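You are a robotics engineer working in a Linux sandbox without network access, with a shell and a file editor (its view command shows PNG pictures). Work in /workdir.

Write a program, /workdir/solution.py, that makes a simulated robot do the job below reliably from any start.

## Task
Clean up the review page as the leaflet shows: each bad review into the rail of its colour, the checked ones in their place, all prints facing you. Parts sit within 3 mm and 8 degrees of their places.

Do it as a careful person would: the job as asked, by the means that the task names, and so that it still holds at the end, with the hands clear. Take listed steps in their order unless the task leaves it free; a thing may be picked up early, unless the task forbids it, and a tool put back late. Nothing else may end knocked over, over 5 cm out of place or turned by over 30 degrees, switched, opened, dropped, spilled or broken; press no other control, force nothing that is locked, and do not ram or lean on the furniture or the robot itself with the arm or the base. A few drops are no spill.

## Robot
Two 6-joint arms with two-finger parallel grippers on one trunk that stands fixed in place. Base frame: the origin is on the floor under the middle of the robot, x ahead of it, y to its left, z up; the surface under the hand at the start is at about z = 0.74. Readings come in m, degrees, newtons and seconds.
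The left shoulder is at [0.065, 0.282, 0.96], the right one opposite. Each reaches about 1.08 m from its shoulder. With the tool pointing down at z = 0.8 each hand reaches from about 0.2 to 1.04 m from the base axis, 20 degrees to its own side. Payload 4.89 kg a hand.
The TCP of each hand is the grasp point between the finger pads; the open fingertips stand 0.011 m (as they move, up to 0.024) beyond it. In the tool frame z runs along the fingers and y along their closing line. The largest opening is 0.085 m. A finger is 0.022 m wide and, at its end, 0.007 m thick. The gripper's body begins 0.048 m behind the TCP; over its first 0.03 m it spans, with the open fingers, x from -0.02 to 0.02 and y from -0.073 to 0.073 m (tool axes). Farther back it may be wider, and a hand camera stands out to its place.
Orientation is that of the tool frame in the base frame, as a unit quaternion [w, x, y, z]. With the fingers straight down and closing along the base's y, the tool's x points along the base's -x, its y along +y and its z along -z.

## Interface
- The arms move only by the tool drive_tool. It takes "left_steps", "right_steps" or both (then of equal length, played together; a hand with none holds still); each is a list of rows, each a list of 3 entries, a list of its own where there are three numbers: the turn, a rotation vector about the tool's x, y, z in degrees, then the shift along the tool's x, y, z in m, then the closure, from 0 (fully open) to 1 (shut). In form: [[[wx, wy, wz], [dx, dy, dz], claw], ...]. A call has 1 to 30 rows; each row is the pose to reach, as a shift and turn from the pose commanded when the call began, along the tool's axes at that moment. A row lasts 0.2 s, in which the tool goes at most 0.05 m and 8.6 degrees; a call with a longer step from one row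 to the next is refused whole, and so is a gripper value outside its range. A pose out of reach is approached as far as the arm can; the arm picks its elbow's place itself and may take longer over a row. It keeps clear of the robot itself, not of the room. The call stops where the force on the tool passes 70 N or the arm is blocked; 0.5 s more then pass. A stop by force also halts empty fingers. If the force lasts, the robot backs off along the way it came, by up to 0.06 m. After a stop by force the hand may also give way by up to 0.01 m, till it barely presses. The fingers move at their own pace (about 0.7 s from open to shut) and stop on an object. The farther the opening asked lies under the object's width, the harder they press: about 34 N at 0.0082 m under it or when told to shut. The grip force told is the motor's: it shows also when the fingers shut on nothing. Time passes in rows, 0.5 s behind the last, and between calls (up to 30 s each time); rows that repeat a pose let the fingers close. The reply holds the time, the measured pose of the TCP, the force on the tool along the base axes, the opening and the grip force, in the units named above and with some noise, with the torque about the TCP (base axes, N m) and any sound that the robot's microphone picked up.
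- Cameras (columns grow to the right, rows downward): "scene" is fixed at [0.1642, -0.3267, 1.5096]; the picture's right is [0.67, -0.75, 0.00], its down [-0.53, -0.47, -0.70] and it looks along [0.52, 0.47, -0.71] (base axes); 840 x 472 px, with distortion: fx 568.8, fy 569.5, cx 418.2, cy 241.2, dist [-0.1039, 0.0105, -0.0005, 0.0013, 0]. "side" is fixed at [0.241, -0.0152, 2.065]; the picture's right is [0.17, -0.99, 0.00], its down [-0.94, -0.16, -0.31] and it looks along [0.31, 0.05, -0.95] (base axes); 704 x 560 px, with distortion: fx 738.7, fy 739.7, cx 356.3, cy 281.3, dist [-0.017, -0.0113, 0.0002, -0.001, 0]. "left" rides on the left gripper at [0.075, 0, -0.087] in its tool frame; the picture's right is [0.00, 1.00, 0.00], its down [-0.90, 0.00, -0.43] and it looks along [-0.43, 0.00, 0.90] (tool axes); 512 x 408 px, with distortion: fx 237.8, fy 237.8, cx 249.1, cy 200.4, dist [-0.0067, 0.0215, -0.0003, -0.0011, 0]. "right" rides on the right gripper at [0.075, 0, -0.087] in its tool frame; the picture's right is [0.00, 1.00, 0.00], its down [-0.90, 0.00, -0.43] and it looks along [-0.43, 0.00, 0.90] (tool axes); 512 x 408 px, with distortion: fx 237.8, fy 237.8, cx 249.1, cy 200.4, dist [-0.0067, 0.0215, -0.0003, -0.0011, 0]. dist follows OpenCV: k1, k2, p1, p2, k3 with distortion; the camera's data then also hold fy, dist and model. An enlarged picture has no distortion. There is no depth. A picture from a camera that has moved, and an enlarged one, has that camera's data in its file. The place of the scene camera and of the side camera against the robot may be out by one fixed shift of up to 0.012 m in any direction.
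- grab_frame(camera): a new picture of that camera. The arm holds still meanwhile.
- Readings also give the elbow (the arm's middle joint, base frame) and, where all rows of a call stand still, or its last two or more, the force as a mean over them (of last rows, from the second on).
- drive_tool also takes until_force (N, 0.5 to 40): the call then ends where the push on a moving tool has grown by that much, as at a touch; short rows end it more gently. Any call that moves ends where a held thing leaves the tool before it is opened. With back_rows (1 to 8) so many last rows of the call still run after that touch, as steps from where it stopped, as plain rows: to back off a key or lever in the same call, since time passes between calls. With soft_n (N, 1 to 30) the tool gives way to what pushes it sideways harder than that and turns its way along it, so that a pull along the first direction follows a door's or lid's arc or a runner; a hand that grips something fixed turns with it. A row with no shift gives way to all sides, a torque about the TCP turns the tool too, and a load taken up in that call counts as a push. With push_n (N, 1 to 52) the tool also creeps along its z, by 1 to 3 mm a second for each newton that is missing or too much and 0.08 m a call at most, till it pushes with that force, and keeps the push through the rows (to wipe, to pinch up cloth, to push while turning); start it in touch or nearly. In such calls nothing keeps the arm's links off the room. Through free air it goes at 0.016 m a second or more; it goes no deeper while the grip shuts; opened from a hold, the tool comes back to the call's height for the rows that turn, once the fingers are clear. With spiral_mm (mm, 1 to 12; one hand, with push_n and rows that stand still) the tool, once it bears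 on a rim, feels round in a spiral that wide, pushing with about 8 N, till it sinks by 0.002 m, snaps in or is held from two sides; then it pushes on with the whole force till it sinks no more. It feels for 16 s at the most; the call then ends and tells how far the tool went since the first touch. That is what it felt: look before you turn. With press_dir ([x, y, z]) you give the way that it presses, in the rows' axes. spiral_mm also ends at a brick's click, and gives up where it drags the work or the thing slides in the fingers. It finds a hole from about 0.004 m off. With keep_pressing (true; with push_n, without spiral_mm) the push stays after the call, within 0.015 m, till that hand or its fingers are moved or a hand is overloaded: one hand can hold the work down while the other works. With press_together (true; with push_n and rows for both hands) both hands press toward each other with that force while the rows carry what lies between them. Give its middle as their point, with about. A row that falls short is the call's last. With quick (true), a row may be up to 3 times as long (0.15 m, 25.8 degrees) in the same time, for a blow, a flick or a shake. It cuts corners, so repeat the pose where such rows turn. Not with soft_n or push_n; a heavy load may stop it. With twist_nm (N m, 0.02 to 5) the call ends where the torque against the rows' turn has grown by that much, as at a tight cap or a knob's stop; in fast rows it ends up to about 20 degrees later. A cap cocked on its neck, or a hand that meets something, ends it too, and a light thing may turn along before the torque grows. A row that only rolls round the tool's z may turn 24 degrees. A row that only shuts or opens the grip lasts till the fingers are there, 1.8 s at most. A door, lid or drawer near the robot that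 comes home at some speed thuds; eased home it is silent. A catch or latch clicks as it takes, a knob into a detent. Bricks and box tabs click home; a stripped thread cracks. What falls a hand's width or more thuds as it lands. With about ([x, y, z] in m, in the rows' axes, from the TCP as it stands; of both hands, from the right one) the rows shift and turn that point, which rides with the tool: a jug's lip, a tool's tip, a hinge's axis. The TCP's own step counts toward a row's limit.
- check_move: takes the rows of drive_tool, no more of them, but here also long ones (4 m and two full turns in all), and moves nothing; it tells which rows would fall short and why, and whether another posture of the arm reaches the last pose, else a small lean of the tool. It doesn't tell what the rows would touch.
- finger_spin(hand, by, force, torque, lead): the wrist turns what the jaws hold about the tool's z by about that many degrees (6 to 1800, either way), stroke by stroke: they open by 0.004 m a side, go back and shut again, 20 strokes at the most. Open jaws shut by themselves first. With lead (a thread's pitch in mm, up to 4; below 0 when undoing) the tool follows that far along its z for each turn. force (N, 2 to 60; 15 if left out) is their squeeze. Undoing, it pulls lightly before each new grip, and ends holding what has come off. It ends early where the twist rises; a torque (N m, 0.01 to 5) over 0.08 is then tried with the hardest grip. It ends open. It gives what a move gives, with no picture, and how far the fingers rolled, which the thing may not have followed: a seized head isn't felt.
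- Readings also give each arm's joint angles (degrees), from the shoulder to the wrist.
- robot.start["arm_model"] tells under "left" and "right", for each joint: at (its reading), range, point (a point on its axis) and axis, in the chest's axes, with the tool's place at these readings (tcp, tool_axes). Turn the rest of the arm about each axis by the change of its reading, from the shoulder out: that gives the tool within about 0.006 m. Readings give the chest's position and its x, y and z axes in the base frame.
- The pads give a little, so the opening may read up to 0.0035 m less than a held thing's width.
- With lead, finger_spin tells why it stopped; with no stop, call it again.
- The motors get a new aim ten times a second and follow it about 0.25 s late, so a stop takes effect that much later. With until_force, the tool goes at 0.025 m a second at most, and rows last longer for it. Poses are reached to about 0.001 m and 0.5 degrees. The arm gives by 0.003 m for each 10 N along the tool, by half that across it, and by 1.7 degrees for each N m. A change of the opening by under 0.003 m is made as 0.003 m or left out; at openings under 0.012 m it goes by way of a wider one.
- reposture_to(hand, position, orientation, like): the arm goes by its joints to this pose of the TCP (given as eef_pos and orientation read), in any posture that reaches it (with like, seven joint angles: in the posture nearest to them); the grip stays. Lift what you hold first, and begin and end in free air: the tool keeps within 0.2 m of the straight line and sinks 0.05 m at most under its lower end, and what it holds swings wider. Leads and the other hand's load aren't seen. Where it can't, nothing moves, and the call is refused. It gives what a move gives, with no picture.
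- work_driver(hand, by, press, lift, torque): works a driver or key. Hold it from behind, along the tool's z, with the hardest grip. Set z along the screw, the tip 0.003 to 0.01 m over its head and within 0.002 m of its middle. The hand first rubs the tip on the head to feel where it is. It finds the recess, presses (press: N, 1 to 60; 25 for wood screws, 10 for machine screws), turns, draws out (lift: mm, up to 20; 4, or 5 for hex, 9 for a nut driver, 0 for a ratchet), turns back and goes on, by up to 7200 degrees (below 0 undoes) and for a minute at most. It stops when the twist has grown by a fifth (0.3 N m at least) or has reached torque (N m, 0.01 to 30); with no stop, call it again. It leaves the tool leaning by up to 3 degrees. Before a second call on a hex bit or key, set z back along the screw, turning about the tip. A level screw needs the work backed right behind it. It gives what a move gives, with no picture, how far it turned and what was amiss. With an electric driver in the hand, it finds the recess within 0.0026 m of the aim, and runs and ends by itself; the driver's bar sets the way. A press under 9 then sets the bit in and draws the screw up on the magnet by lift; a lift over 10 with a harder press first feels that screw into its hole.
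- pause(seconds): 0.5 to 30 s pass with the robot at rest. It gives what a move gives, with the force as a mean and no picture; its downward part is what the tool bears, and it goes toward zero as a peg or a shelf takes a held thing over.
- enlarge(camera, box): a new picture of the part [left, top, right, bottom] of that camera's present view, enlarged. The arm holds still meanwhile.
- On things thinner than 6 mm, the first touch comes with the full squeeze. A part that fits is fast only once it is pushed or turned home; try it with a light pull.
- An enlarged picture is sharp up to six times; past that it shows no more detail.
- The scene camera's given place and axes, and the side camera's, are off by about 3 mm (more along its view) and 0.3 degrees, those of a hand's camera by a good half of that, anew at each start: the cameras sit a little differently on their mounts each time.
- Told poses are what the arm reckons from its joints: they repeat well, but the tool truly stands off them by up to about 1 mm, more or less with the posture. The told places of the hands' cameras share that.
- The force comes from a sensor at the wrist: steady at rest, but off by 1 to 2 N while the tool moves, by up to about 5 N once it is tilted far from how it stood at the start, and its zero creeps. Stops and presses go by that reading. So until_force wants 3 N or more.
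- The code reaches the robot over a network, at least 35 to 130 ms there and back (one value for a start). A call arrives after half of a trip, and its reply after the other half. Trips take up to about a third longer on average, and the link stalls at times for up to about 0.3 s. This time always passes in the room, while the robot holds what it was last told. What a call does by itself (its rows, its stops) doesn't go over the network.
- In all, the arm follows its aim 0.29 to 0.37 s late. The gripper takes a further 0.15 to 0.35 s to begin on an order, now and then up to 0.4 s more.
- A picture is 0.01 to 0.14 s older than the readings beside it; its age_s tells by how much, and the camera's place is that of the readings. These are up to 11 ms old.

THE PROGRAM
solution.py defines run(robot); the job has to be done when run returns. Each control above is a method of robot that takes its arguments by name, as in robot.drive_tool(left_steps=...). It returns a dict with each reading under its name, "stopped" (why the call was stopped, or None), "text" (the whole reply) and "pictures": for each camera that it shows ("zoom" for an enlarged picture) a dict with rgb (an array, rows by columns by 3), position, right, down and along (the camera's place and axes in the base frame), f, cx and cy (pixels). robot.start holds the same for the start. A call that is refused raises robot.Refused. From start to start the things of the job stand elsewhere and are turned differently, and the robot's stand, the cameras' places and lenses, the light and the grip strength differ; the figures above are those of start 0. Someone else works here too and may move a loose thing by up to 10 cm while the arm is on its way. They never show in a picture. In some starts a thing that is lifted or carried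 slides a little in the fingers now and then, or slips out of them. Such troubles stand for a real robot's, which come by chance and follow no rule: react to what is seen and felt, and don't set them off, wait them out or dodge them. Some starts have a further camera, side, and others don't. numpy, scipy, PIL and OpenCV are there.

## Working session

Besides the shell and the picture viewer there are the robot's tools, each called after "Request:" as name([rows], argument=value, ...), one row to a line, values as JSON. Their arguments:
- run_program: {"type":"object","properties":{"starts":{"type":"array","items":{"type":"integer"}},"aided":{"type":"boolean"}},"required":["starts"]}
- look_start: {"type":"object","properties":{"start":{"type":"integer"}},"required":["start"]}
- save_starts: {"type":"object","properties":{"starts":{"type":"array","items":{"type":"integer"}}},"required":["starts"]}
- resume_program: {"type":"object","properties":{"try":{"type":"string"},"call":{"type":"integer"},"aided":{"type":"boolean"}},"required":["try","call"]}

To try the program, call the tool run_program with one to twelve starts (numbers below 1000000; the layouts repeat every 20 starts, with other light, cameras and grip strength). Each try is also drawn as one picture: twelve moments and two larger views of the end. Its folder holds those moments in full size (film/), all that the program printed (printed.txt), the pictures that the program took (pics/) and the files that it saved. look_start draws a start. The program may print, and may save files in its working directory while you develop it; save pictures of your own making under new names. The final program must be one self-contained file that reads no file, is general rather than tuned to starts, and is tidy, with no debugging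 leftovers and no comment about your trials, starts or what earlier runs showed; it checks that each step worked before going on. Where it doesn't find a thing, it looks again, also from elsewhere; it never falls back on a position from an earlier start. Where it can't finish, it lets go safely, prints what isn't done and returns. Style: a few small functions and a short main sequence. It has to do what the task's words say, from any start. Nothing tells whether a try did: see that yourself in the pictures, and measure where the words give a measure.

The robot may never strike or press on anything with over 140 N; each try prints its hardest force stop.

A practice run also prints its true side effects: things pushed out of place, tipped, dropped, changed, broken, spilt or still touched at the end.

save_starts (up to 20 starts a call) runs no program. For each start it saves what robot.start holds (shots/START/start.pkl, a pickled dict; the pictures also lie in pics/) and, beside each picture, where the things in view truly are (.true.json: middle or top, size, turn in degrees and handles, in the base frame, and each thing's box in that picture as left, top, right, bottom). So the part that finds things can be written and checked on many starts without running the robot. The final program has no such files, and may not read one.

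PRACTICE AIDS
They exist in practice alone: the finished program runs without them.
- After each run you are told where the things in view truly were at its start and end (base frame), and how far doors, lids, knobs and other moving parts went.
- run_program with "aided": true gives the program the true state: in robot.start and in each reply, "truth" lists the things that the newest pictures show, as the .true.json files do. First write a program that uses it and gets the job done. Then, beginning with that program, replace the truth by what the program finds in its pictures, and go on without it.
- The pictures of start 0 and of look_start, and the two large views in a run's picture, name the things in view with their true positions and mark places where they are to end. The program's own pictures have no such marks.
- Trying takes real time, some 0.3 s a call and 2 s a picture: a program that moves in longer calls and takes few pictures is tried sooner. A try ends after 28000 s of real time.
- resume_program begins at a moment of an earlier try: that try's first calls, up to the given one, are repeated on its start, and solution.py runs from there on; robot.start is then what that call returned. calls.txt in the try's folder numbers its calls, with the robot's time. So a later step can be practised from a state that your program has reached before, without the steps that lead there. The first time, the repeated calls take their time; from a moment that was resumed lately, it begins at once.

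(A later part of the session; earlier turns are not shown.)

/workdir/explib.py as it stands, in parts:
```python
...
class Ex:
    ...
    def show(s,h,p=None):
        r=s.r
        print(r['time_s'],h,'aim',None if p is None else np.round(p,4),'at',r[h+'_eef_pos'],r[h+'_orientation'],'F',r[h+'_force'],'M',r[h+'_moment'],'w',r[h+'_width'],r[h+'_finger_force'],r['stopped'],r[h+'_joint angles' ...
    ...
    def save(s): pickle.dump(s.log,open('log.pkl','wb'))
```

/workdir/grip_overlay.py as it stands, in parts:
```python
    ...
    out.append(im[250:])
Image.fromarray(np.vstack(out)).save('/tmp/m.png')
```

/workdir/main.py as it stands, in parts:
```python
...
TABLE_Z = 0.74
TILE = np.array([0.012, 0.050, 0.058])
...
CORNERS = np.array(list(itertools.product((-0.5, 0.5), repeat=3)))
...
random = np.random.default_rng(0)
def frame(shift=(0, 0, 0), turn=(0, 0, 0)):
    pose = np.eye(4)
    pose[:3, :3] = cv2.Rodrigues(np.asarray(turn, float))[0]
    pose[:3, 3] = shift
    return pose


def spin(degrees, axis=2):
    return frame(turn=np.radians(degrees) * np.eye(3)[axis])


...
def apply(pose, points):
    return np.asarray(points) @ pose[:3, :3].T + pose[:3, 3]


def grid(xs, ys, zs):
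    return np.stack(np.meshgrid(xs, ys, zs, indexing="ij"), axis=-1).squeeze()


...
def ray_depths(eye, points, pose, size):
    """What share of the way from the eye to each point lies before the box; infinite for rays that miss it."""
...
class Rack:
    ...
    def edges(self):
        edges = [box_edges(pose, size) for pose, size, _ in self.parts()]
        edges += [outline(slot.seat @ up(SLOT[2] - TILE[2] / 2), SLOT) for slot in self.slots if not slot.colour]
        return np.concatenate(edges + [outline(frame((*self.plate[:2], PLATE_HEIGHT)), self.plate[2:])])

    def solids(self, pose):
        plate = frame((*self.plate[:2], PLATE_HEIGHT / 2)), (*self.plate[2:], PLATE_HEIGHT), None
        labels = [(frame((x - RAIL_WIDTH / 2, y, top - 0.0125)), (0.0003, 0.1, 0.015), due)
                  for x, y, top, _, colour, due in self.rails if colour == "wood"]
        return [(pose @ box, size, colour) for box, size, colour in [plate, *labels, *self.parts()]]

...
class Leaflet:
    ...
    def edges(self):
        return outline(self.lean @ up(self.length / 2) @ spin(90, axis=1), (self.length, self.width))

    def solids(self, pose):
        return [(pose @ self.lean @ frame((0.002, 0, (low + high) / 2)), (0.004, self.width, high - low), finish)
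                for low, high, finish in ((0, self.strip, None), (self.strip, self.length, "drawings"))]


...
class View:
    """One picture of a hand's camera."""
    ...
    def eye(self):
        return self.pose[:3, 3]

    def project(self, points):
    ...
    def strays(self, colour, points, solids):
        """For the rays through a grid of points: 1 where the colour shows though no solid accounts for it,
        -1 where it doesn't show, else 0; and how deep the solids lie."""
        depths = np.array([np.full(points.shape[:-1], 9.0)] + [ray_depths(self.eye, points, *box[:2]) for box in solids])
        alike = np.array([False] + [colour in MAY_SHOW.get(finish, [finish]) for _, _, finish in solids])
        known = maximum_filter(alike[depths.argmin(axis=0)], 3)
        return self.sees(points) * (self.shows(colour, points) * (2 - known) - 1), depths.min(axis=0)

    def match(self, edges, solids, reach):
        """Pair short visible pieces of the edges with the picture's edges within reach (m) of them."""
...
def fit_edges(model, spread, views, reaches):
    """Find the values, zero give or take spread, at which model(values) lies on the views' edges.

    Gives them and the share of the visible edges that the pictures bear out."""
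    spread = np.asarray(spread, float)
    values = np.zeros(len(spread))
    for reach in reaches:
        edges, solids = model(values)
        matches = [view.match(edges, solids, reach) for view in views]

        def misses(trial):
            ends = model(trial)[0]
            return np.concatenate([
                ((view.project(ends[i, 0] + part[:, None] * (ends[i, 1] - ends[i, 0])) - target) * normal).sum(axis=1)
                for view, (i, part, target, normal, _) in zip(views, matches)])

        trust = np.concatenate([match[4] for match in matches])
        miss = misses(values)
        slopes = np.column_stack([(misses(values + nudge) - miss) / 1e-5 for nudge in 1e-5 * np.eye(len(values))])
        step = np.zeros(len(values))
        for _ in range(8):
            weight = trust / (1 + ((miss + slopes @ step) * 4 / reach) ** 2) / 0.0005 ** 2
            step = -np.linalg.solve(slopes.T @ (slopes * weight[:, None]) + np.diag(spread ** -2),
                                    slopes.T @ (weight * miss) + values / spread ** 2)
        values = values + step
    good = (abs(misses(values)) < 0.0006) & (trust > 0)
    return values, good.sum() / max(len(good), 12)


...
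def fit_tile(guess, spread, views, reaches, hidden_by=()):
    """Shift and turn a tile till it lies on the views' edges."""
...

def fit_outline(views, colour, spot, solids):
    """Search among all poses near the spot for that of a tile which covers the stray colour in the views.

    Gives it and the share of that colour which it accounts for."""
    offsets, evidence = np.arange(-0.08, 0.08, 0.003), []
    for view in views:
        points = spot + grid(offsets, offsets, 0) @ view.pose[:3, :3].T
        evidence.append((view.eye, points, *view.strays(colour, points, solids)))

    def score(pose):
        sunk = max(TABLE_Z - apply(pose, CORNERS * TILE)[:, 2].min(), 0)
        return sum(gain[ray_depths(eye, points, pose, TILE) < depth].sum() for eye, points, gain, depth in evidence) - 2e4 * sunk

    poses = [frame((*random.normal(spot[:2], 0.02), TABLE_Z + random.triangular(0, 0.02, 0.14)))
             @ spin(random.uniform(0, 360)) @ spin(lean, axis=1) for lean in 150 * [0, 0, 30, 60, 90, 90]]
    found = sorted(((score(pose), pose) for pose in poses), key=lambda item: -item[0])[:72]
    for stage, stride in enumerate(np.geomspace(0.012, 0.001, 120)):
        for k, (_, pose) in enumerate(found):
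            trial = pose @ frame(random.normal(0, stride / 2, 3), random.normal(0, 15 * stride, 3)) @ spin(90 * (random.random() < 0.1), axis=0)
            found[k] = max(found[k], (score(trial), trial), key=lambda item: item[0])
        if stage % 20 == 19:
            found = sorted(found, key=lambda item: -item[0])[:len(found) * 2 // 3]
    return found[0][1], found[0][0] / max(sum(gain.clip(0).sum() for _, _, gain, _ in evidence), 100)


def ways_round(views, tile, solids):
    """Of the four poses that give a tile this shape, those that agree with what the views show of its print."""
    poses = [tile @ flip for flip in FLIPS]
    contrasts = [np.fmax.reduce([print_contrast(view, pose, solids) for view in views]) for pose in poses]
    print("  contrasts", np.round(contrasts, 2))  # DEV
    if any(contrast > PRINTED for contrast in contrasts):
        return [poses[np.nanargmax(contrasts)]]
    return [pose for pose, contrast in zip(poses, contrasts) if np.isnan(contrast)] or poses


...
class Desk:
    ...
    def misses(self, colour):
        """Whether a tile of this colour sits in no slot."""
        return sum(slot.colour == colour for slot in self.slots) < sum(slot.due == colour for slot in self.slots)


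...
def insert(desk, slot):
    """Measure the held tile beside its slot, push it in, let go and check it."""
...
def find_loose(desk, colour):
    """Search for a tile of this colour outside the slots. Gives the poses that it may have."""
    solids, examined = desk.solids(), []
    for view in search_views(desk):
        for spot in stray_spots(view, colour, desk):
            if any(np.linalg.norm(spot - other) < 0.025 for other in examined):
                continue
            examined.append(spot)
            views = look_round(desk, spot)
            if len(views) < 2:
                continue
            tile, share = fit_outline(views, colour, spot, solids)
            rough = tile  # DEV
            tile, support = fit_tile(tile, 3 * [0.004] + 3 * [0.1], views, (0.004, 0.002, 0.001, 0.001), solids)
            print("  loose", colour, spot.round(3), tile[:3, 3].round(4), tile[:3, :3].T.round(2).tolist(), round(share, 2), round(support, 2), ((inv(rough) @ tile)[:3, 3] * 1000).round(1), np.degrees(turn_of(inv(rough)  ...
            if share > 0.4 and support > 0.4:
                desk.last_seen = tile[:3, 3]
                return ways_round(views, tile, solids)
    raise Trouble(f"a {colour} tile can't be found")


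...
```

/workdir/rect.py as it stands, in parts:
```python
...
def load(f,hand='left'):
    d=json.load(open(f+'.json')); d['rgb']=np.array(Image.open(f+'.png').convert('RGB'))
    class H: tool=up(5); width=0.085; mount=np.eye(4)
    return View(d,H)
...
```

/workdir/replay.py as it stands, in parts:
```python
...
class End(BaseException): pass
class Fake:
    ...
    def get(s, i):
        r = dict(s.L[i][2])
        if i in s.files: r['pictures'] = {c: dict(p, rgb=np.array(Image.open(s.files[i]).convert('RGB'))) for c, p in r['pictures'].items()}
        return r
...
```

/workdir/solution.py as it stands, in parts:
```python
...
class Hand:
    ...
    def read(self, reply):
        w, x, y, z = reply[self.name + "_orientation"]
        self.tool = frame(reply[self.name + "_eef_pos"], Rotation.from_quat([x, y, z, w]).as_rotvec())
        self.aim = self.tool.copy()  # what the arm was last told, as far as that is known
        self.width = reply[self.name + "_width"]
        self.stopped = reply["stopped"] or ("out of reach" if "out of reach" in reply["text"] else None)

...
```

```bash
cd /workdir && cat > tr.py <<'E'
"""Condensed story of the troubles of a run, with the true pose of loose tiles."""
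import sys,re,pickle,numpy as np
for run in sys.argv[1:]:
    L=pickle.load(open(run+'/log.pkl','rb')); print('==',run); pic=0; empty=0; out=[]
    for l in open(run+'/out.txt'):
        l=l.strip()
        if l.startswith('pic'): pic=int(l.split()[1]); continue
        if l.startswith('strays'): empty+=1; continue
        if l.startswith('loose'):
            v=[[float(x) for x in m.split()] for m in re.findall(r'\[([-\d. e]+)\]',l)[:2]]
            T=[t for t in L[pic][2].get('truth',[]) if t['name'].endswith('tile')]
            t=min(T,key=lambda t:np.linalg.norm(np.subtract(t['centre'],v[1])),default=None)
            sh=re.search(r'\]\] (\S+) (\S+)',l).groups()
            out.append(f"\n  @{pic} v{empty} {l.split()[1]} {np.round(v[1],3).tolist()} tilt{t and t['tilt']} err{t and round(1000*np.linalg.norm(np.subtract(t['centre'],v[1])),1)} {sh[0]}/{sh[1]}"); empty=0
        elif l.startswith('contrasts'): out.append('c'+l[10:].replace(' nan','').replace('  ',' '))
        elif l.startswith('plans'): out.append('p'+'/'.join(l.split()[1:]))
        elif l.startswith('turn'): out.append('T'+re.sub(r'(\.\d{3})\d+',r'\1',l[5:]).replace('(','').replace(')','').split('[')[0].strip())
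        elif l.startswith('stood'): out.append('S'+re.sub(r'\s+',' ',l[6:]))
        elif l.startswith('pushed'): out.append('in' if float(l.strip(']').split()[-1])<8 else 'rim')
        elif l.startswith('spiral'): out.append('spiral')
        elif l.startswith('Trouble'): out.append('DROP' if 'staged' in l else f'!![{pic}]'+l[9:60])
        elif l.startswith('##') and 'staged' not in l: out.append('#'+l[8:70])
        elif l.startswith(('Given','CRASH','staged','find holder')): out.append(l[:90])
    print(' '.join(out))
E
python3 tr.py runs/015_start107 runs/015_start112 runs/015_start119 runs/015_start116 | cut -c1-330
```

```text
== runs/015_start107
find holder [ 0.699  -0.2097  0.74  ] -1.7 [0.57 0.56 0.57 0.57 0.15 0.16 0.26 0.16] in in in in in in in in DROP #266 stopped in row 3 (right hand): the held thing left the too 
  @284 v1 green [0.75, 0.09, 0.81] tilt0 err1.1 0.76/0.96 c[ 1.47 ] DROP 
  @313 v1 green [0.749, 0.027, 0.811] tilt0 err1.1 0.76/0.87 c[ 1.48 ] in DROP 
  @362 v1 yellow [0.636, 0.019, 0.776] tilt0 err1.2 0.83/0.93 c[ 0.04 0.72] p0/40 T-100  89 0 in DROP 
  @407 v1 yellow [0.54, -0.043, 0.767] tilt180 err2.5 0.94/0.79 c[0.03 0.67 0.06 0.04] p0/40 T58 0.012, 0.012 -19 45 S[-0.1 0.4 1.8] 0.012 
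  @435 v1 yellow [0.613, -0.003, 0.773] tilt90 err1.5 0.98/0.96 c[0.04 0.03 0.63 0.03] p0/40 T-45 0.012, 0.012 0 45 S[-0.2 0.7 1.7] 0.012 
  @462 v1 yellow [0.612, 0.058, 0.777] tilt0 err1.5 0.96/0.9 c[0.63 0.04 0.06 0.03] p0/40 T-100  121 0 in in
== runs/015_start112
find holder [ 0.5769 -0.1563  0.74  ] -2.3 [0.6  0.59 0.6  0.59 0.14 0.34 0.41 0.35] DROP 
  @109 v1 red [0.637, 0.335, 0.773] tilt39 err0.4 0.95/0.9 c[0.05 0.04 ] p0/11 T-23 0.05, 0.012 0 8 S[0.2 0.4 0.9] 0.0499 
  @134 v1 red [0.512, 0.109, 0.777] tilt0 err0.7 0.91/0.95 c[ 1.  0.03] p0/40 T-100  89 1 in DROP 
  @184 v2 red [0.607, 0.052, 0.774] tilt90 err0.8 0.83/0.96 c[nan] p0/8 T78 0.058, 0.012 -8 1 S[ 0.5 -0.5 1.1] 0.058 
  @209 v1 red [0.512, 0.108, 0.773] tilt90 err1.2 0.87/0.88 c[1.03 0.02 ] p0/34 T-44 0.012, 0.012 60 46 S[-0.1 0.4 1.3] 0.012 
  @236 v1 red [0.512, 0.11, 0.777] tilt0 err0.6 0.93/0.91 c[0.03 0.06 0.04 0.91] p0/35 T-100  120 0 in in in DROP S[ 1.2 -0.2 32.5] 0.012 
  @329 v1 orange [0.516, 0.103, 0.777] tilt0 err0.2 0.92/0.9 c[ 0.79 0.03] p0/39 T-100  90 0 in DROP 
  @379 v2 blue [0.62, 0.097, 0.774] tilt90 err1.4 0.89/0.95 c[ 0.04 0.98] p0/4 T83 0.058, 0.012 -4 15 S[0.8 0.3 1.8] 0.058 
  @404 v1 blue [0.513, 0.11, 0.774] tilt90 err1.0 0.91/0.97 c[0.96 0.02 ] p0/40 T-40 0.012, 0.012 90 45 S[ 0.3 -0.1 0.6] 0.012 
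  @431 v1 blue [0.512, 0.11, 0.778] tilt0 err1.2 0.88/0.92 c[0.9 0.03 ] p0/40 T-100  59 1 in rim rim spiral in DROP 
  @526 v1 green [0.617, 0.15, 0.777] tilt0 err1.1 0.89/0.92 c[1.55 0.08 ] p0/8 T-28 0.05, 0.011 0 1 S[0.2 0.1 1.1] 0.0499 
  @551 v1 green [0.512, 0.109, 0.777] tilt0 err1.0 0.89/0.96 c[1.36 0.03 ] p0/40 T-100  90 1 in in DROP 
  @618 v1 green [0.428, -0.046, 0.746] tilt90 err0.7 0.81/0.76 c[1.14 0.02 ] p0/32 T4 0.05, 0.012 -66 43 S[ 0.4 -0.1 1.1] 0.0499 
  @645 v1 green [0.511, 0.109, 0.778] tilt0 err1.3 0.88/0.91 c[1.41 0.03 ] p0/40 T-100  88 1 in in DROP 
  @711 v1 yellow [0.554, -0.015, 0.754] tilt90 err1.1 0.98/0.72 c[0.02 0.02 ] p0/28 T10 0.05, 0.012 -108 46 S[-0. -0.2 0.9] 0.0499 
  @738 v1 yellow [0.511, 0.109, 0.776] tilt180 err1.8 0.97/0.89 c[0.02 0.72 0.04 0.03] p0/36 T58 0.012, 0.012 -1 45 S[ 0.3 -0.1 0.9] 0.012 
  @766 v1 yellow [0.514, 0.049, 0.773] tilt90 err0.5 0.97/0.97 c[0.03 0.03 0.7 0.02] p0/40 T-45 0.012, 0.012 0 45 S[ 0.4 -0.1 1.1] 0.012 
  @793 v1 yellow [0.512, 0.108, 0.777] tilt0 err0.7 0.97/0.88 c[0.03 0.67 0.02 0.06] p0/40 T-100  120 1 in in
== runs/015_start119
find holder [ 0.5914 -0.1986  0.74  ] -4.8 [0.7  0.71 0.69 0.7  0.49 0.39 0.4  0.48] DROP 
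  @110 v1 red [0.646, 0.372, 0.777] tilt0 err0.7 0.86/0.84 c[ 0.03 1.06] p0/6 T-11 0.05, 0.012 4 16 #117 heard: thud #117 stopped in row 15 (left hand): the held thing left the too !![110]the left arm's move ended early: stopped in row 15  
  @134 v1 red [0.523, 0.094, 0.755] tilt90 err1.0 0.91/0.73 c[0.02 1.04 ] p0/6 T207 0.05, 0.012 0 45 S[0.2 0. 1. ] 0.0502 
  @161 v1 red [0.513, 0.06, 0.776] tilt180 err1.8 0.94/0.95 c[0.02 0.05 1.01 0.01] p0/30 T57 0.012, 0.012 32 45 S[0.3 0.2 0.2] 0.0119 
  @188 v1 red [0.516, 0.177, 0.773] tilt90 err0.4 0.92/0.85 c[1.01 0.02 ] p0/40 T-41 0.012, 0.012 60 45 S[ 0.3 -0.6 0.3] 0.0119 
  @215 v1 red [0.513, 0.061, 0.777] tilt0 err0.7 0.94/0.9 c[0.02 0.05 0.03 0.87] p0/35 T-100  120 0 in in DROP 
  @281 v1 red [0.552, 0.187, 0.753] tilt90 err1.0 0.98/0.81 c[0.02 0.01 ] p0/16 T343 0.05, 0.012 -77 3 S[ 0.8 -0. 0.6] 0.0502 
  @306 v1 red [0.514, 0.059, 0.754] tilt90 err1.2 0.99/0.71 c[0.01 0.02 ] p0/16 T10 0.05, 0.012 1 47 S[-0.3 -0.2 1.1] 0.0502 
  @333 v1 red [0.534, 0.196, 0.776] tilt180 err2.2 0.93/0.94 c[0.02 0.06 0.92 0.01] p0/40 T57 0.012, 0.012 121 45 S[-0.3 -0.1 1.5] 0.0119 
  @360 v1 red [0.514, 0.174, 0.773] tilt90 err0.6 0.91/0.83 c[0.02 0.95 ] p0/40 T-46 0.012, 0.012 60 44 S[ 0.2 -0.1 1.4] 0.0119 
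  @387 v1 red [0.513, 0.059, 0.777] tilt0 err0.2 0.91/0.88 c[0.88 0.03 ] p0/39 T-100  60 1 in in in DROP 
  @474 v1 blue [0.56, 0.246, 0.765] tilt56 err6.2 0.8/0.39 !![524]a blue tile can't be found 
  @543 v15 blue [0.557, 0.248, 0.772] tilt56 err8.8 0.74/0.41 c[0.04 0.04 ] p0/16 T-10 0.05, 0.012 3 33 S[0.2 0.3 8.4] 0.0508 
  @568 v1 blue [0.517, 0.061, 0.778] tilt0 err2.9 0.93/0.93 c[ 0.02 0.98] p0/40 T-100  86 1 rim rim spiral rim in DROP 
  @653 v1 green [0.715, 0.141, 0.753] tilt99 err2.2 0.82/0.83 c[0.02 1.41 ] p0/2 T346 0.05, 0.012 -33 26 S[-0.2 -0.1 1. ] 0.0502 
  @684 v1 green [0.515, 0.176, 0.754] tilt90 err0.6 0.84/0.77 c[1.35 0.02 ] p0/4 T346 0.05, 0.011 -30 16 S[-0.6 -0.1 0.1] 0.0502 
  @710 v1 green [0.513, 0.176, 0.754] tilt90 err0.3 0.83/0.75 c[0.02 1.34 ] p0/8 T5 0.05, 0.012 -30 45 S[-0.3 -0.3 0.3] 0.0502 
  @737 v1 green [0.511, 0.062, 0.778] tilt0 err0.9 0.88/0.93 c[1.5 0.03 ] p0/40 T-100  91 1 in in in DROP 
  @829 v1 green [0.744, -0.021, 0.746] tilt90 err2.7 0.96/0.78 c[0.02 0.02 ] p0/8 T346 0.058, 0.011 24 3 S[ 0.8 -0.7 1. ] 0.0584 
  @856 v1 green [0.515, 0.176, 0.755] tilt90 err3.0 0.99/0.8 c[0.02 0.02 ] p0/30 T4 0.05, 0.011 0 44 S[0.3 0.3 4.8] 0.0502 
  @883 v1 green [0.513, 0.06, 0.776] tilt180 err2.4 0.9/0.95 c[1.49 0.02 ] p0/40 T57 0.012, 0.012 90 45 S[ 0.4 -0.5 1.5] 0.0119 
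  @911 v1 green [0.512, 0.06, 0.774] tilt90 err2.6 0.92/0.97 c[0.02 0.02 0.02 1.6 ] p0/40 T-46 0.012, 0.012 0 45 !![911]the fingers met something on their way round the ti 
  @931 v1 green [0.513, 0.06, 0.774] tilt90 err2.2 0.93/0.92 c[0.02 1.62 0.03 0.02] p0/40 T46 0.012, 0.012 0 30 S[0. 0.1 1.2] 0.0119 
  @957 v1 green [0.512, 0.061, 0.774] tilt90 err2.3 0.89/0.98 c[ 0.02 1.46] p0/40 T-42 0.012, 0.012 90 45 S[0.1 0.4 1.6] 0.0119 
  @984 v1 green [0.512, 0.062, 0.777] tilt0 err2.2 0.91/0.91 c[1.56 0.03 ] p0/40 T-100  90 0 in in in in
== runs/015_start116
find holder [ 0.5727 -0.2036  0.74  ] -6.4 [0.68 0.69 0.69 0.68 0.16 0.33 0.37 0.19] in DROP 
  @142 v4 red [0.632, 0.293, 0.801] tilt0 err17.6 0.86/0.48 c[ 0.58 ] p0/22 T-27 0.012, 0.012 88 12 !![142]the fingers met something on their way round the ti 
  @173 v4 red [0.627, 0.296, 0.814] tilt0 err4.2 0.87/0.44 c[0.13  ] p0/23 T-100  86 10 rim rim spiral in DROP 
  @247 v1 orange [0.564, 0.121, 0.764] tilt55 err5.1 0.97/0.6 c[0.02 0.11 ] p0/7 T52 0.05, 0.012 1 11 S[-0.3 0. -5.1] 0.05 
  @274 v1 orange [0.46, -0.001, 0.777] tilt0 err0.9 0.95/0.89 c[0.03 0.63 0.01 0.02] p0/29 T-100  -30 0 in in DROP S[ 0.5 0.1 34. ] 0.0119 
  @345 v1 blue [0.465, 0.066, 0.777] tilt0 err1.0 0.95/0.95 c[0.02 0.85 ] p0/40 T-100  90 1 in in in in in in DROP 
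  @496 v1 yellow [0.489, 0.132, 0.777] tilt0 err1.0 0.86/0.93 c[0.62 0.02 ] p0/38 T-29 0.012, 0.012 94 15 S[ 0.2 0.2 -0.1] 0.0119 
  @522 v1 yellow [0.461, 0.059, 0.777] tilt0 err1.0 0.97/0.97 c[ 0.63 0.02] p0/40 T-100  90 1 in #551 heard: thud DROP 
  @605 v11 yellow [0.398, 0.076, 0.854] tilt0 err149.4 0.0/0.0 
  @621 v1 yellow [0.448, 0.017, 0.838] tilt0 err138.2 0.0/0.19 
  @637 v1 yellow [0.416, 0.13, 0.879] tilt0 err141.7 0.0/0.31 !![644]a yellow tile can't be found 
  @696 v13 yellow [0.391, 0.037, 0.877] tilt0 err180.9 0.0/0.08 
  @712 v1 yellow [0.424, -0.002, 0.858] tilt0 err173.2 0.0/0.38 
  @728 v1 yellow [0.436, 0.109, 0.87] tilt0 err121.1 0.0/0.42 !![736]a yellow tile can't be found 
  @792 v14 yellow [0.426, 0.031, 0.869] tilt0 err156.3 0.0/0.25 
  @808 v1 yellow [0.398, 0.117, 0.907] tilt0 err173.5 0.0/0.0 !![815]a yellow tile can't be found 
  @867 v13 yellow [0.36, 0.056, 0.901] tilt0 err209.4 0.0/0.0 
  @883 v1 yellow [0.429, 0.026, 0.872] tilt0 err158.6 0.0/0.5 
  @899 v1 yellow [0.366, 0.11, 0.912] tilt0 err201.5 0.0/0.0 !![907]a yellow tile can't be found in 
  @982 v13 yellow [0.39, 0.081, 0.85] tilt0 err149.4 0.0/0.21 
  @998 v1 yellow [0.439, 0.017, 0.889] tilt0 err138.3 0.0/0.17 
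  @1014 v1 yellow [0.433, 0.078, 0.847] tilt0 err110.5 0.0/0.76 !![1021]a yellow tile can't be found 
  @1073 v13 yellow [0.4, 0.083, 0.843] tilt0 err138.1 0.0/0.12 
  @1089 v1 yellow [0.426, 0.039, 0.863] tilt0 err125.5 0.0/0.83 
  @1105 v1 yellow [0.385, 0.108, 0.912] tilt0 err186.6 0.0/0.0 !![1113]a yellow tile can't be found 
  @1166 v13 yellow [0.367, 0.034, 0.903] tilt0 err196.9 0.0/0.0 
  @1182 v1 yellow [0.42, 0.039, 0.87] tilt0 err134.7 0.0/0.17 
  @1198 v1 yellow [0.419, 0.156, 0.878] tilt0 err143.1 0.0/0.75 !![1205]a yellow tile can't be found 
  @1257 v13 yellow [0.374, 0.086, 0.873] tilt0 err175.1 0.0/0.05 
  @1273 v1 yellow [0.442, 0.036, 0.862] tilt0 err113.3 0.0/0.47 
  @1289 v1 yellow [0.382, 0.099, 0.924] tilt0 err198.3 0.0/0.0 !![1297]a yellow tile can't be found 
  @1353 v14 yellow [0.391, -0.015, 0.9] tilt0 err188.5 0.0/0.08 
  @1369 v1 yellow [0.369, 0.11, 0.91] tilt0 err198.4 0.0/0.0 !![1376]a yellow tile can't be found 
  @1428 v13 yellow [0.264, 0.189, 0.8] tilt0 err236.3 0.01/0.0 
  @1444 v1 yellow [0.233, 0.029, 0.779] tilt0 err294.0 0.0/0.54 
  @1460 v1 yellow [0.436, 0.104, 0.839] tilt0 err102.8 0.0/0.53 !![1468]a yellow tile can't be found 
  @1521 v13 yellow [0.385, 0.158, 0.824] tilt0 err149.5 0.0/0.17 
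  @1537 v1 yellow [0.417, 0.017, 0.873] tilt0 err143.5 0.0/0.58 
  @1553 v1 yellow [0.365, 0.09, 0.913] tilt0 err204.8 0.0/0.0 !![1560]a yellow tile can't be found
```

```bash
cd /workdir && cat > /tmp/ov.py <<'E'
import sys; sys.path.insert(0,'/workdir')
import pickle,numpy as np,cv2,main,replay
from main import *
from PIL import Image
F=replay.Fake('/workdir/runs/015_start104'); ims=[]
ff=main.fit_on_table; seen={}
def spy(thing,guess,views,reaches,hid=()):
    r=ff(thing,guess,views,reaches,hid)
    if getattr(thing,'name','')=='holder' and r[1]>seen.get(F.i,(0,0))[1]: seen[F.i]=(r[0],r[1],views[0],thing)
    return r
main.fit_on_table=spy
main.run(F)
for i,(pose,s,v,thing) in list(seen.items())[:3]:
    k=4; im=cv2.resize(v.rgb.clip(0,255).astype(np.uint8),None,fx=k,fy=k,interpolation=cv2.INTER_CUBIC)
    E=apply(pose,thing.edges()); idx,part,target,normal,w=v.match(E,thing.solids(pose),0.002)
    p=v.project(E[idx,0]+part[:,None]*(E[idx,1]-E[idx,0])); miss=((p-target)*normal).sum(1)
    for q,m,ww in zip(p,miss,w): cv2.circle(im,tuple(((q+0.5)*k).astype(int)),2,(255,0,0) if ww==0 else (0,255,255) if abs(m)<0.0006 else (255,0,255),-1)
    c=((p.mean(0)+0.5)*k).astype(int); x0,y0=np.maximum(c-300,0); im=im[y0:y0+600,x0:x0+600]; ims.append(np.pad(im,((0,600-im.shape[0]),(0,600-im.shape[1]),(0,0))))
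    print(i,(w==0).mean().round(2),[(np.mean((abs(miss)<t)&(w>0))).round(2) for t in (0.0006,0.001,0.0015)])
Image.fromarray(np.hstack(ims)).save('/tmp/m.png')
E
python3 /tmp/ov.py | tail -3; grep -h calibrate runs/015_start1{07,12,16,19}/out.txt; for s in 107 112 116 119; do grep -h "relocate holder" runs/015_start$s/out.txt | awk '{print $NF}' | sort | head -4 | tr '\n' ' '; grep -h "relocate page" runs/015_start$s/out.txt | awk '{print $NF}' | sort | head -4 | tr '\n' ' '; echo; done
```

```text
24 0.11 [np.float64(0.4), np.float64(0.6), np.float64(0.79)]
26 0.12 [np.float64(0.41), np.float64(0.65), np.float64(0.75)]
28 0.07 [np.float64(0.44), np.float64(0.65), np.float64(0.76)]
calibrate left [0.7486 0.0588 0.7393] [ 2.75  0.12 -0.71  0.91  0.38  2.48 -0.68  0.59  0.4  -1.09] 0.89
calibrate right [0.7492 0.0581 0.7391] [ 0.62 -0.68 -0.23 -1.7   0.79  0.08 -0.89  4.02 -0.82 -0.92] 0.81
calibrate left [0.6493 0.1087 0.7397] [ 0.38  0.22 -0.3   0.72  0.83  1.02 -0.9   1.01 -0.76 -0.81] 0.87
calibrate right [0.6494 0.1082 0.7396] [ 0.08 -0.45 -0.1   1.44  2.23 -0.97 -0.08 -2.23 -2.55 -1.56] 0.83
calibrate left [0.5993 0.0595 0.7397] [-0.16 -0.06 -0.26  0.39  0.54 -0.18 -1.03  1.14 -0.93 -1.02] 0.86
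calibrate right [0.5991 0.0586 0.7401] [-0.17 -0.86  0.34 -3.34  1.12 -2.22  0.44  6.19 -3.31 -1.99] 0.86
calibrate left [0.6498 0.0597 0.7396] [-0.4  -1.59 -0.4  -0.63 -1.06 -0.36 -1.67 -0.23 -0.54  0.5 ] 0.88
calibrate right [0.6491 0.0613 0.7398] [-0.7   1.66  0.21  0.72  0.2  -1.15  0.65  0.79 -2.74 -0.95] 0.87
0.71 0.73 0.78 0.8 0.68 0.74 0.75 0.79 
0.69 0.71 0.8 0.83 0.7 0.7 0.72 0.72 
0.75 0.77 0.78 0.81 0.53 0.56 0.66 0.67 
0.79 0.8 0.8 0.82 0.78 0.79 0.8 0.8 
```

View /tmp/m.png

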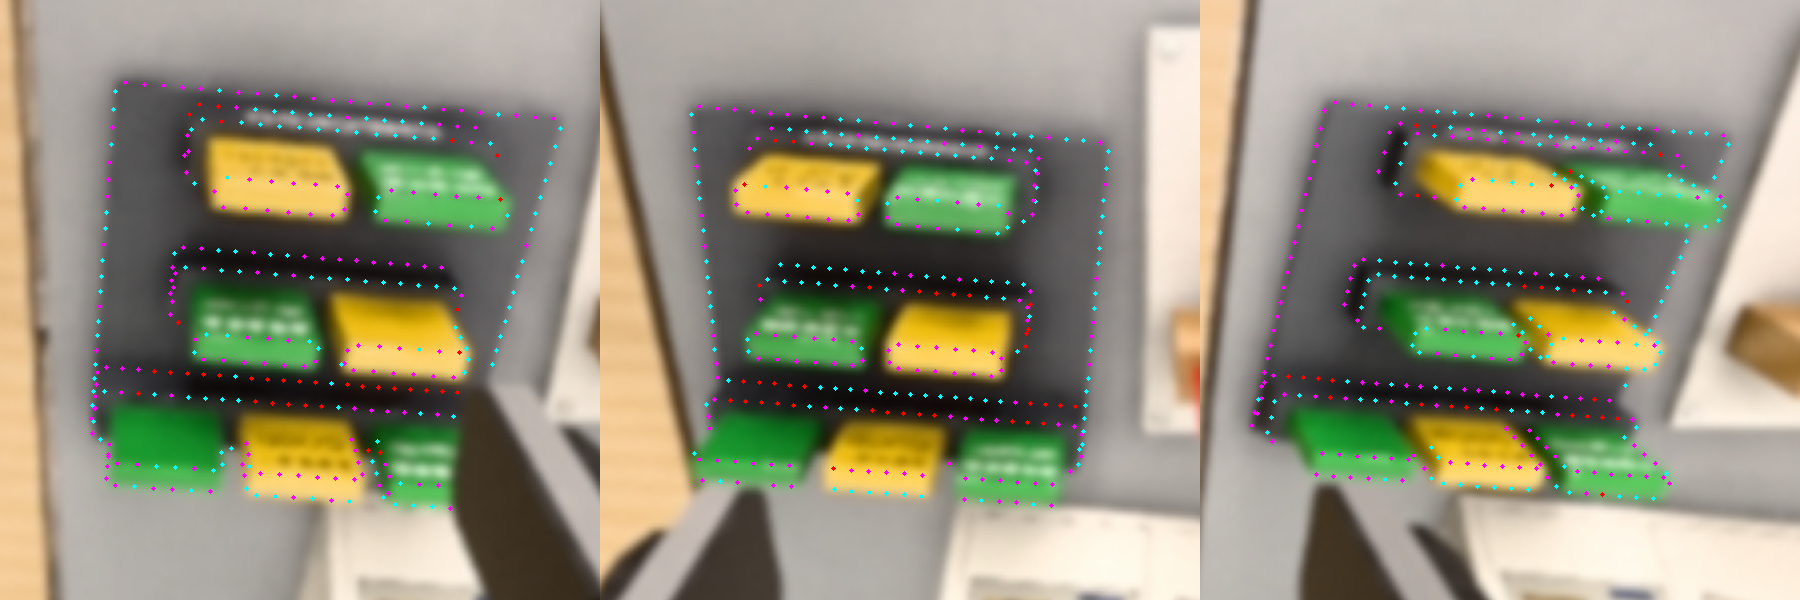

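```bash
cd /workdir && cat > grab_loose.py <<'E'
"""Replay runs with their own code and keep the inputs of fit_outline, with the truth."""
import replay, pickle, sys, io, contextlib, copy, numpy as np, types, os
os.makedirs('loose',exist_ok=True)
for run in sys.argv[1:]:
    src=open(run+'/solution.py').read(); M=types.ModuleType('m'); exec(src[:src.index('\n_DROP =')],M.__dict__)
    F=replay.Fake(run); fo=M.fit_outline; fl=M.find_loose; out=[]; st={}
    def find(desk,colour): st['desk']=desk; return fl(desk,colour)
    def spy(views,colour,spot,solids,*a):
        V=[dict(v.__dict__,hand=None,told=v.pose,masks={colour:v.masks[colour]>0.5},rgb=v.rgb.astype(np.float16)) for v in views]
        d=st['desk']; seats=[s.pose for s in d.slots if not s.colour]
        T=[t for j in range(F.i-12,F.i+1) for t in F.L[j][2].get('truth',[]) if t['name'].endswith('tile')]
        T=[t for t in T if all(np.linalg.norm(s.pose[:3,3]-t['centre'])>0.006 for s in d.slots if s.colour)]
        out.append(dict(run=run,i=F.i,views=V,colour=colour,spot=spot,solids=solids,seats=seats,truth=min(T,key=lambda t:np.linalg.norm(spot-t['centre']),default=None)))
        if len(out)>1 and all(o['truth'] is None for o in out[-4:]) and len(out)>=4: raise replay.End('lost')
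        return fo(views,colour,spot,solids,*a)
    M.fit_outline=spy; M.find_loose=find
    with contextlib.redirect_stdout(io.StringIO()):
        try: M.run(F)
        except replay.End as e: print(e,file=sys.stderr)
    pickle.dump(out,open('loose/'+os.path.basename(run)+'.pkl','wb')); print(run,len(out))
E
(python3 grab_loose.py runs/015_start119 runs/015_start107 & python3 grab_loose.py runs/015_start112 runs/015_start116 runs/015_start101; wait); du -sh loose
```

```text
runs/015_start119 24
runs/015_start107 6
runs/015_start112 17
runs/015_start116 38
runs/015_start101 1
363M	loose
```

```bash
cd /workdir && cat > /tmp/edit3.py <<'E'
s=open('main.py').read()
def rep(a,b,n=1):
    global s
    assert s.count(a)==n,(a,s.count(a)); s=s.replace(a,b)
def between(a,b,new):
    global s
    i=s.index(a); j=s.index(b,i); s=s[:i]+new+s[j:]
rep('''    good = (abs(misses(values)) < 0.0006) & (trust > 0)
''','''    pixel = np.concatenate([np.linalg.norm(match[3], axis=1) for match in matches])
    good = (abs(misses(values)) < np.maximum(0.7 * pixel, 0.0006)) & (trust > 0)
''')
between('def fit_outline(','def ways_round(','''def fit_loose(views, colour, spot, solids, seats):
    """Search among all poses near the spot, the empty seats among them, for the tile that gives these views.

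    Gives it, the share of the stray colour which it accounts for, and the share of its edges that show."""
    offsets, evidence = np.arange(-0.08, 0.08, 0.003), []
    for view in views:
        points = spot + grid(offsets, offsets, 0) @ view.pose[:3, :3].T
        evidence.append((view.eye, points, *view.strays(colour, points, solids)))
    total = max(sum(gain.clip(0).sum() for _, _, gain, _ in evidence), 100)

    def share(pose):
        sunk = max(TABLE_Z - apply(pose, CORNERS * TILE)[:, 2].min(), 0)
        return (sum(gain[ray_depths(eye, points, pose, TILE) < depth].sum() for eye, points, gain, depth in evidence) - 2e4 * sunk) / total

    def best(found, count):
        return sorted(found, key=lambda item: -item[0])[:count]

    poses = [frame((*random.normal(spot[:2], 0.02), TABLE_Z + random.triangular(0, 0.02, 0.14)))
             @ spin(random.uniform(0, 360)) @ spin(lean, axis=1) for lean in 150 * [0, 0, 30, 60, 90, 90]]
    found = best([(share(pose), pose) for pose in poses], 72)
    for stage, stride in enumerate(np.geomspace(0.012, 0.001, 120)):
        trials = [pose @ frame(random.normal(0, stride / 2, 3), random.normal(0, 15 * stride, 3))
                  @ spin(90 * (random.random() < 0.1), axis=0) for _, pose in found]
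        found = [best([old, (share(trial), trial)], 1)[0] for old, trial in zip(found, trials)]
        found = best(found, 72 - 12 * (stage // 22))
    guesses = [pose for _, pose in found + best([(share(seat), seat) for seat in seats], 1)]
    fits = [fit_tile(guess, 3 * [0.006] + 3 * [0.15], views, (0.006, 0.004, 0.002, 0.001, 0.001), solids) for guess in guesses]
    return max(((tile, share(tile), support) for tile, support in fits), key=lambda fit: fit[1] + fit[2])


''')
between('''            tile, share = fit_outline''','''            if share > 0.4''','''            tile, share, support = fit_loose(views, colour, spot, solids, [slot.pose for slot in desk.slots if not slot.colour])
            print("  loose", colour, spot.round(3), tile[:3, 3].round(4), tile[:3, :3].T.round(2).tolist(), round(share, 2), round(support, 2))  # DEV
''')
open('main.py','w').write(s)
E
python3 /tmp/edit3.py; cat > t_loose.py <<'E'
import main,pickle,sys,numpy as np,time
from main import *
class H: mount=np.eye(4)
def load(f):
    for d in pickle.load(open(f,'rb')):
        V=[]
        for w in d['views']:
            v=View.__new__(View); v.__dict__.update(w); v.hand=H; v.rgb=v.rgb.astype(np.float32); v.masks={k:m.astype(np.float32) for k,m in v.masks.items()}; V.append(v)
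        d['views']=V; yield d
if __name__=='__main__':
  for f in sys.argv[1:]:
    fake=0
    for d in load(f):
        if d['truth'] is None or np.linalg.norm(d['spot']-d['truth']['centre'])>0.09:
            fake+=1
            if fake>2: continue
        elif np.linalg.norm(d['truth']['centre'][0]-d['solids'][3][0][0,3]+0.09)<0.008: continue
        t=time.time(); tile,share,sup=fit_loose(d['views'],d['colour'],d['spot'],d['solids'],d['seats'])
        print(d['run'][-3:],d['i'],d['colour'],d['truth'] and ((tile[:3,3]-d['truth']['centre'])*1000).round(1),round(share,2),round(sup,2),round(time.time()-t),flush=True)
E
(python3 t_loose.py loose/015_start119.pkl loose/015_start107.pkl > /tmp/a1.txt & python3 t_loose.py loose/015_start112.pkl loose/015_start116.pkl loose/015_start101.pkl > /tmp/a2.txt; wait); cat /tmp/a1.txt /tmp/a2.txt
```

```text
119 110 red [-0.3  0.4 -0.2] 0.86 0.85 4
119 134 red [-0.3  0.2  0.8] 0.91 0.76 3
119 281 red [-0.2  0.3 -0.8] 0.97 0.85 3
119 333 red [-0.8  1.6 -1.2] 0.92 0.95 3
119 474 blue [-1.1  0.3  0.3] 0.74 0.89 3
119 543 blue [-1.9  2.   0.2] 0.6 0.88 3
119 653 green [-0.6  2.1  0.6] 0.82 0.85 3
119 829 green [-0.6  3.1 -0. ] 0.93 0.8 3
107 284 green [-0.4 -0.6 -0.9] 0.73 0.96 2
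107 313 green [-0.8 -1.1 -0.1] 0.77 0.91 2
107 362 yellow [-0.7 -0.9 -0.5] 0.81 0.95 2
107 407 yellow [-1.1 -1.5 -1.7] 0.91 0.8 2
112 109 red [-0.1 -0.1 -0. ] 0.97 0.96 3
112 184 red [-0.1 -0.4  0.6] 0.82 0.96 3
112 379 blue [-0.5 -0.8  0.9] 0.91 0.94 3
112 526 green [-1.  -0.2  0.3] 0.88 0.93 3
112 618 green [-0.6  0.2 -0.3] 0.75 0.77 3
112 711 yellow [-1.1 -0.2  0.2] 0.98 0.72 3
116 142 red [-1.5  0.9 -0.2] 0.85 0.95 3
116 173 red [-1.8  0.7  0.2] 0.83 0.89 2
116 247 orange [-2.1  0.2  0.2] 0.97 0.87 2
116 496 yellow [-1.   0.1 -0.3] 0.87 0.93 2
116 605 yellow [272.4 153.9 716.5] 0.0 0.2 2
116 621 yellow [330.8 137.9 733.3] 0.0 0.58 2
101 130 red [ 0.5 -1.4 -0.2] 0.84 0.86 2
```

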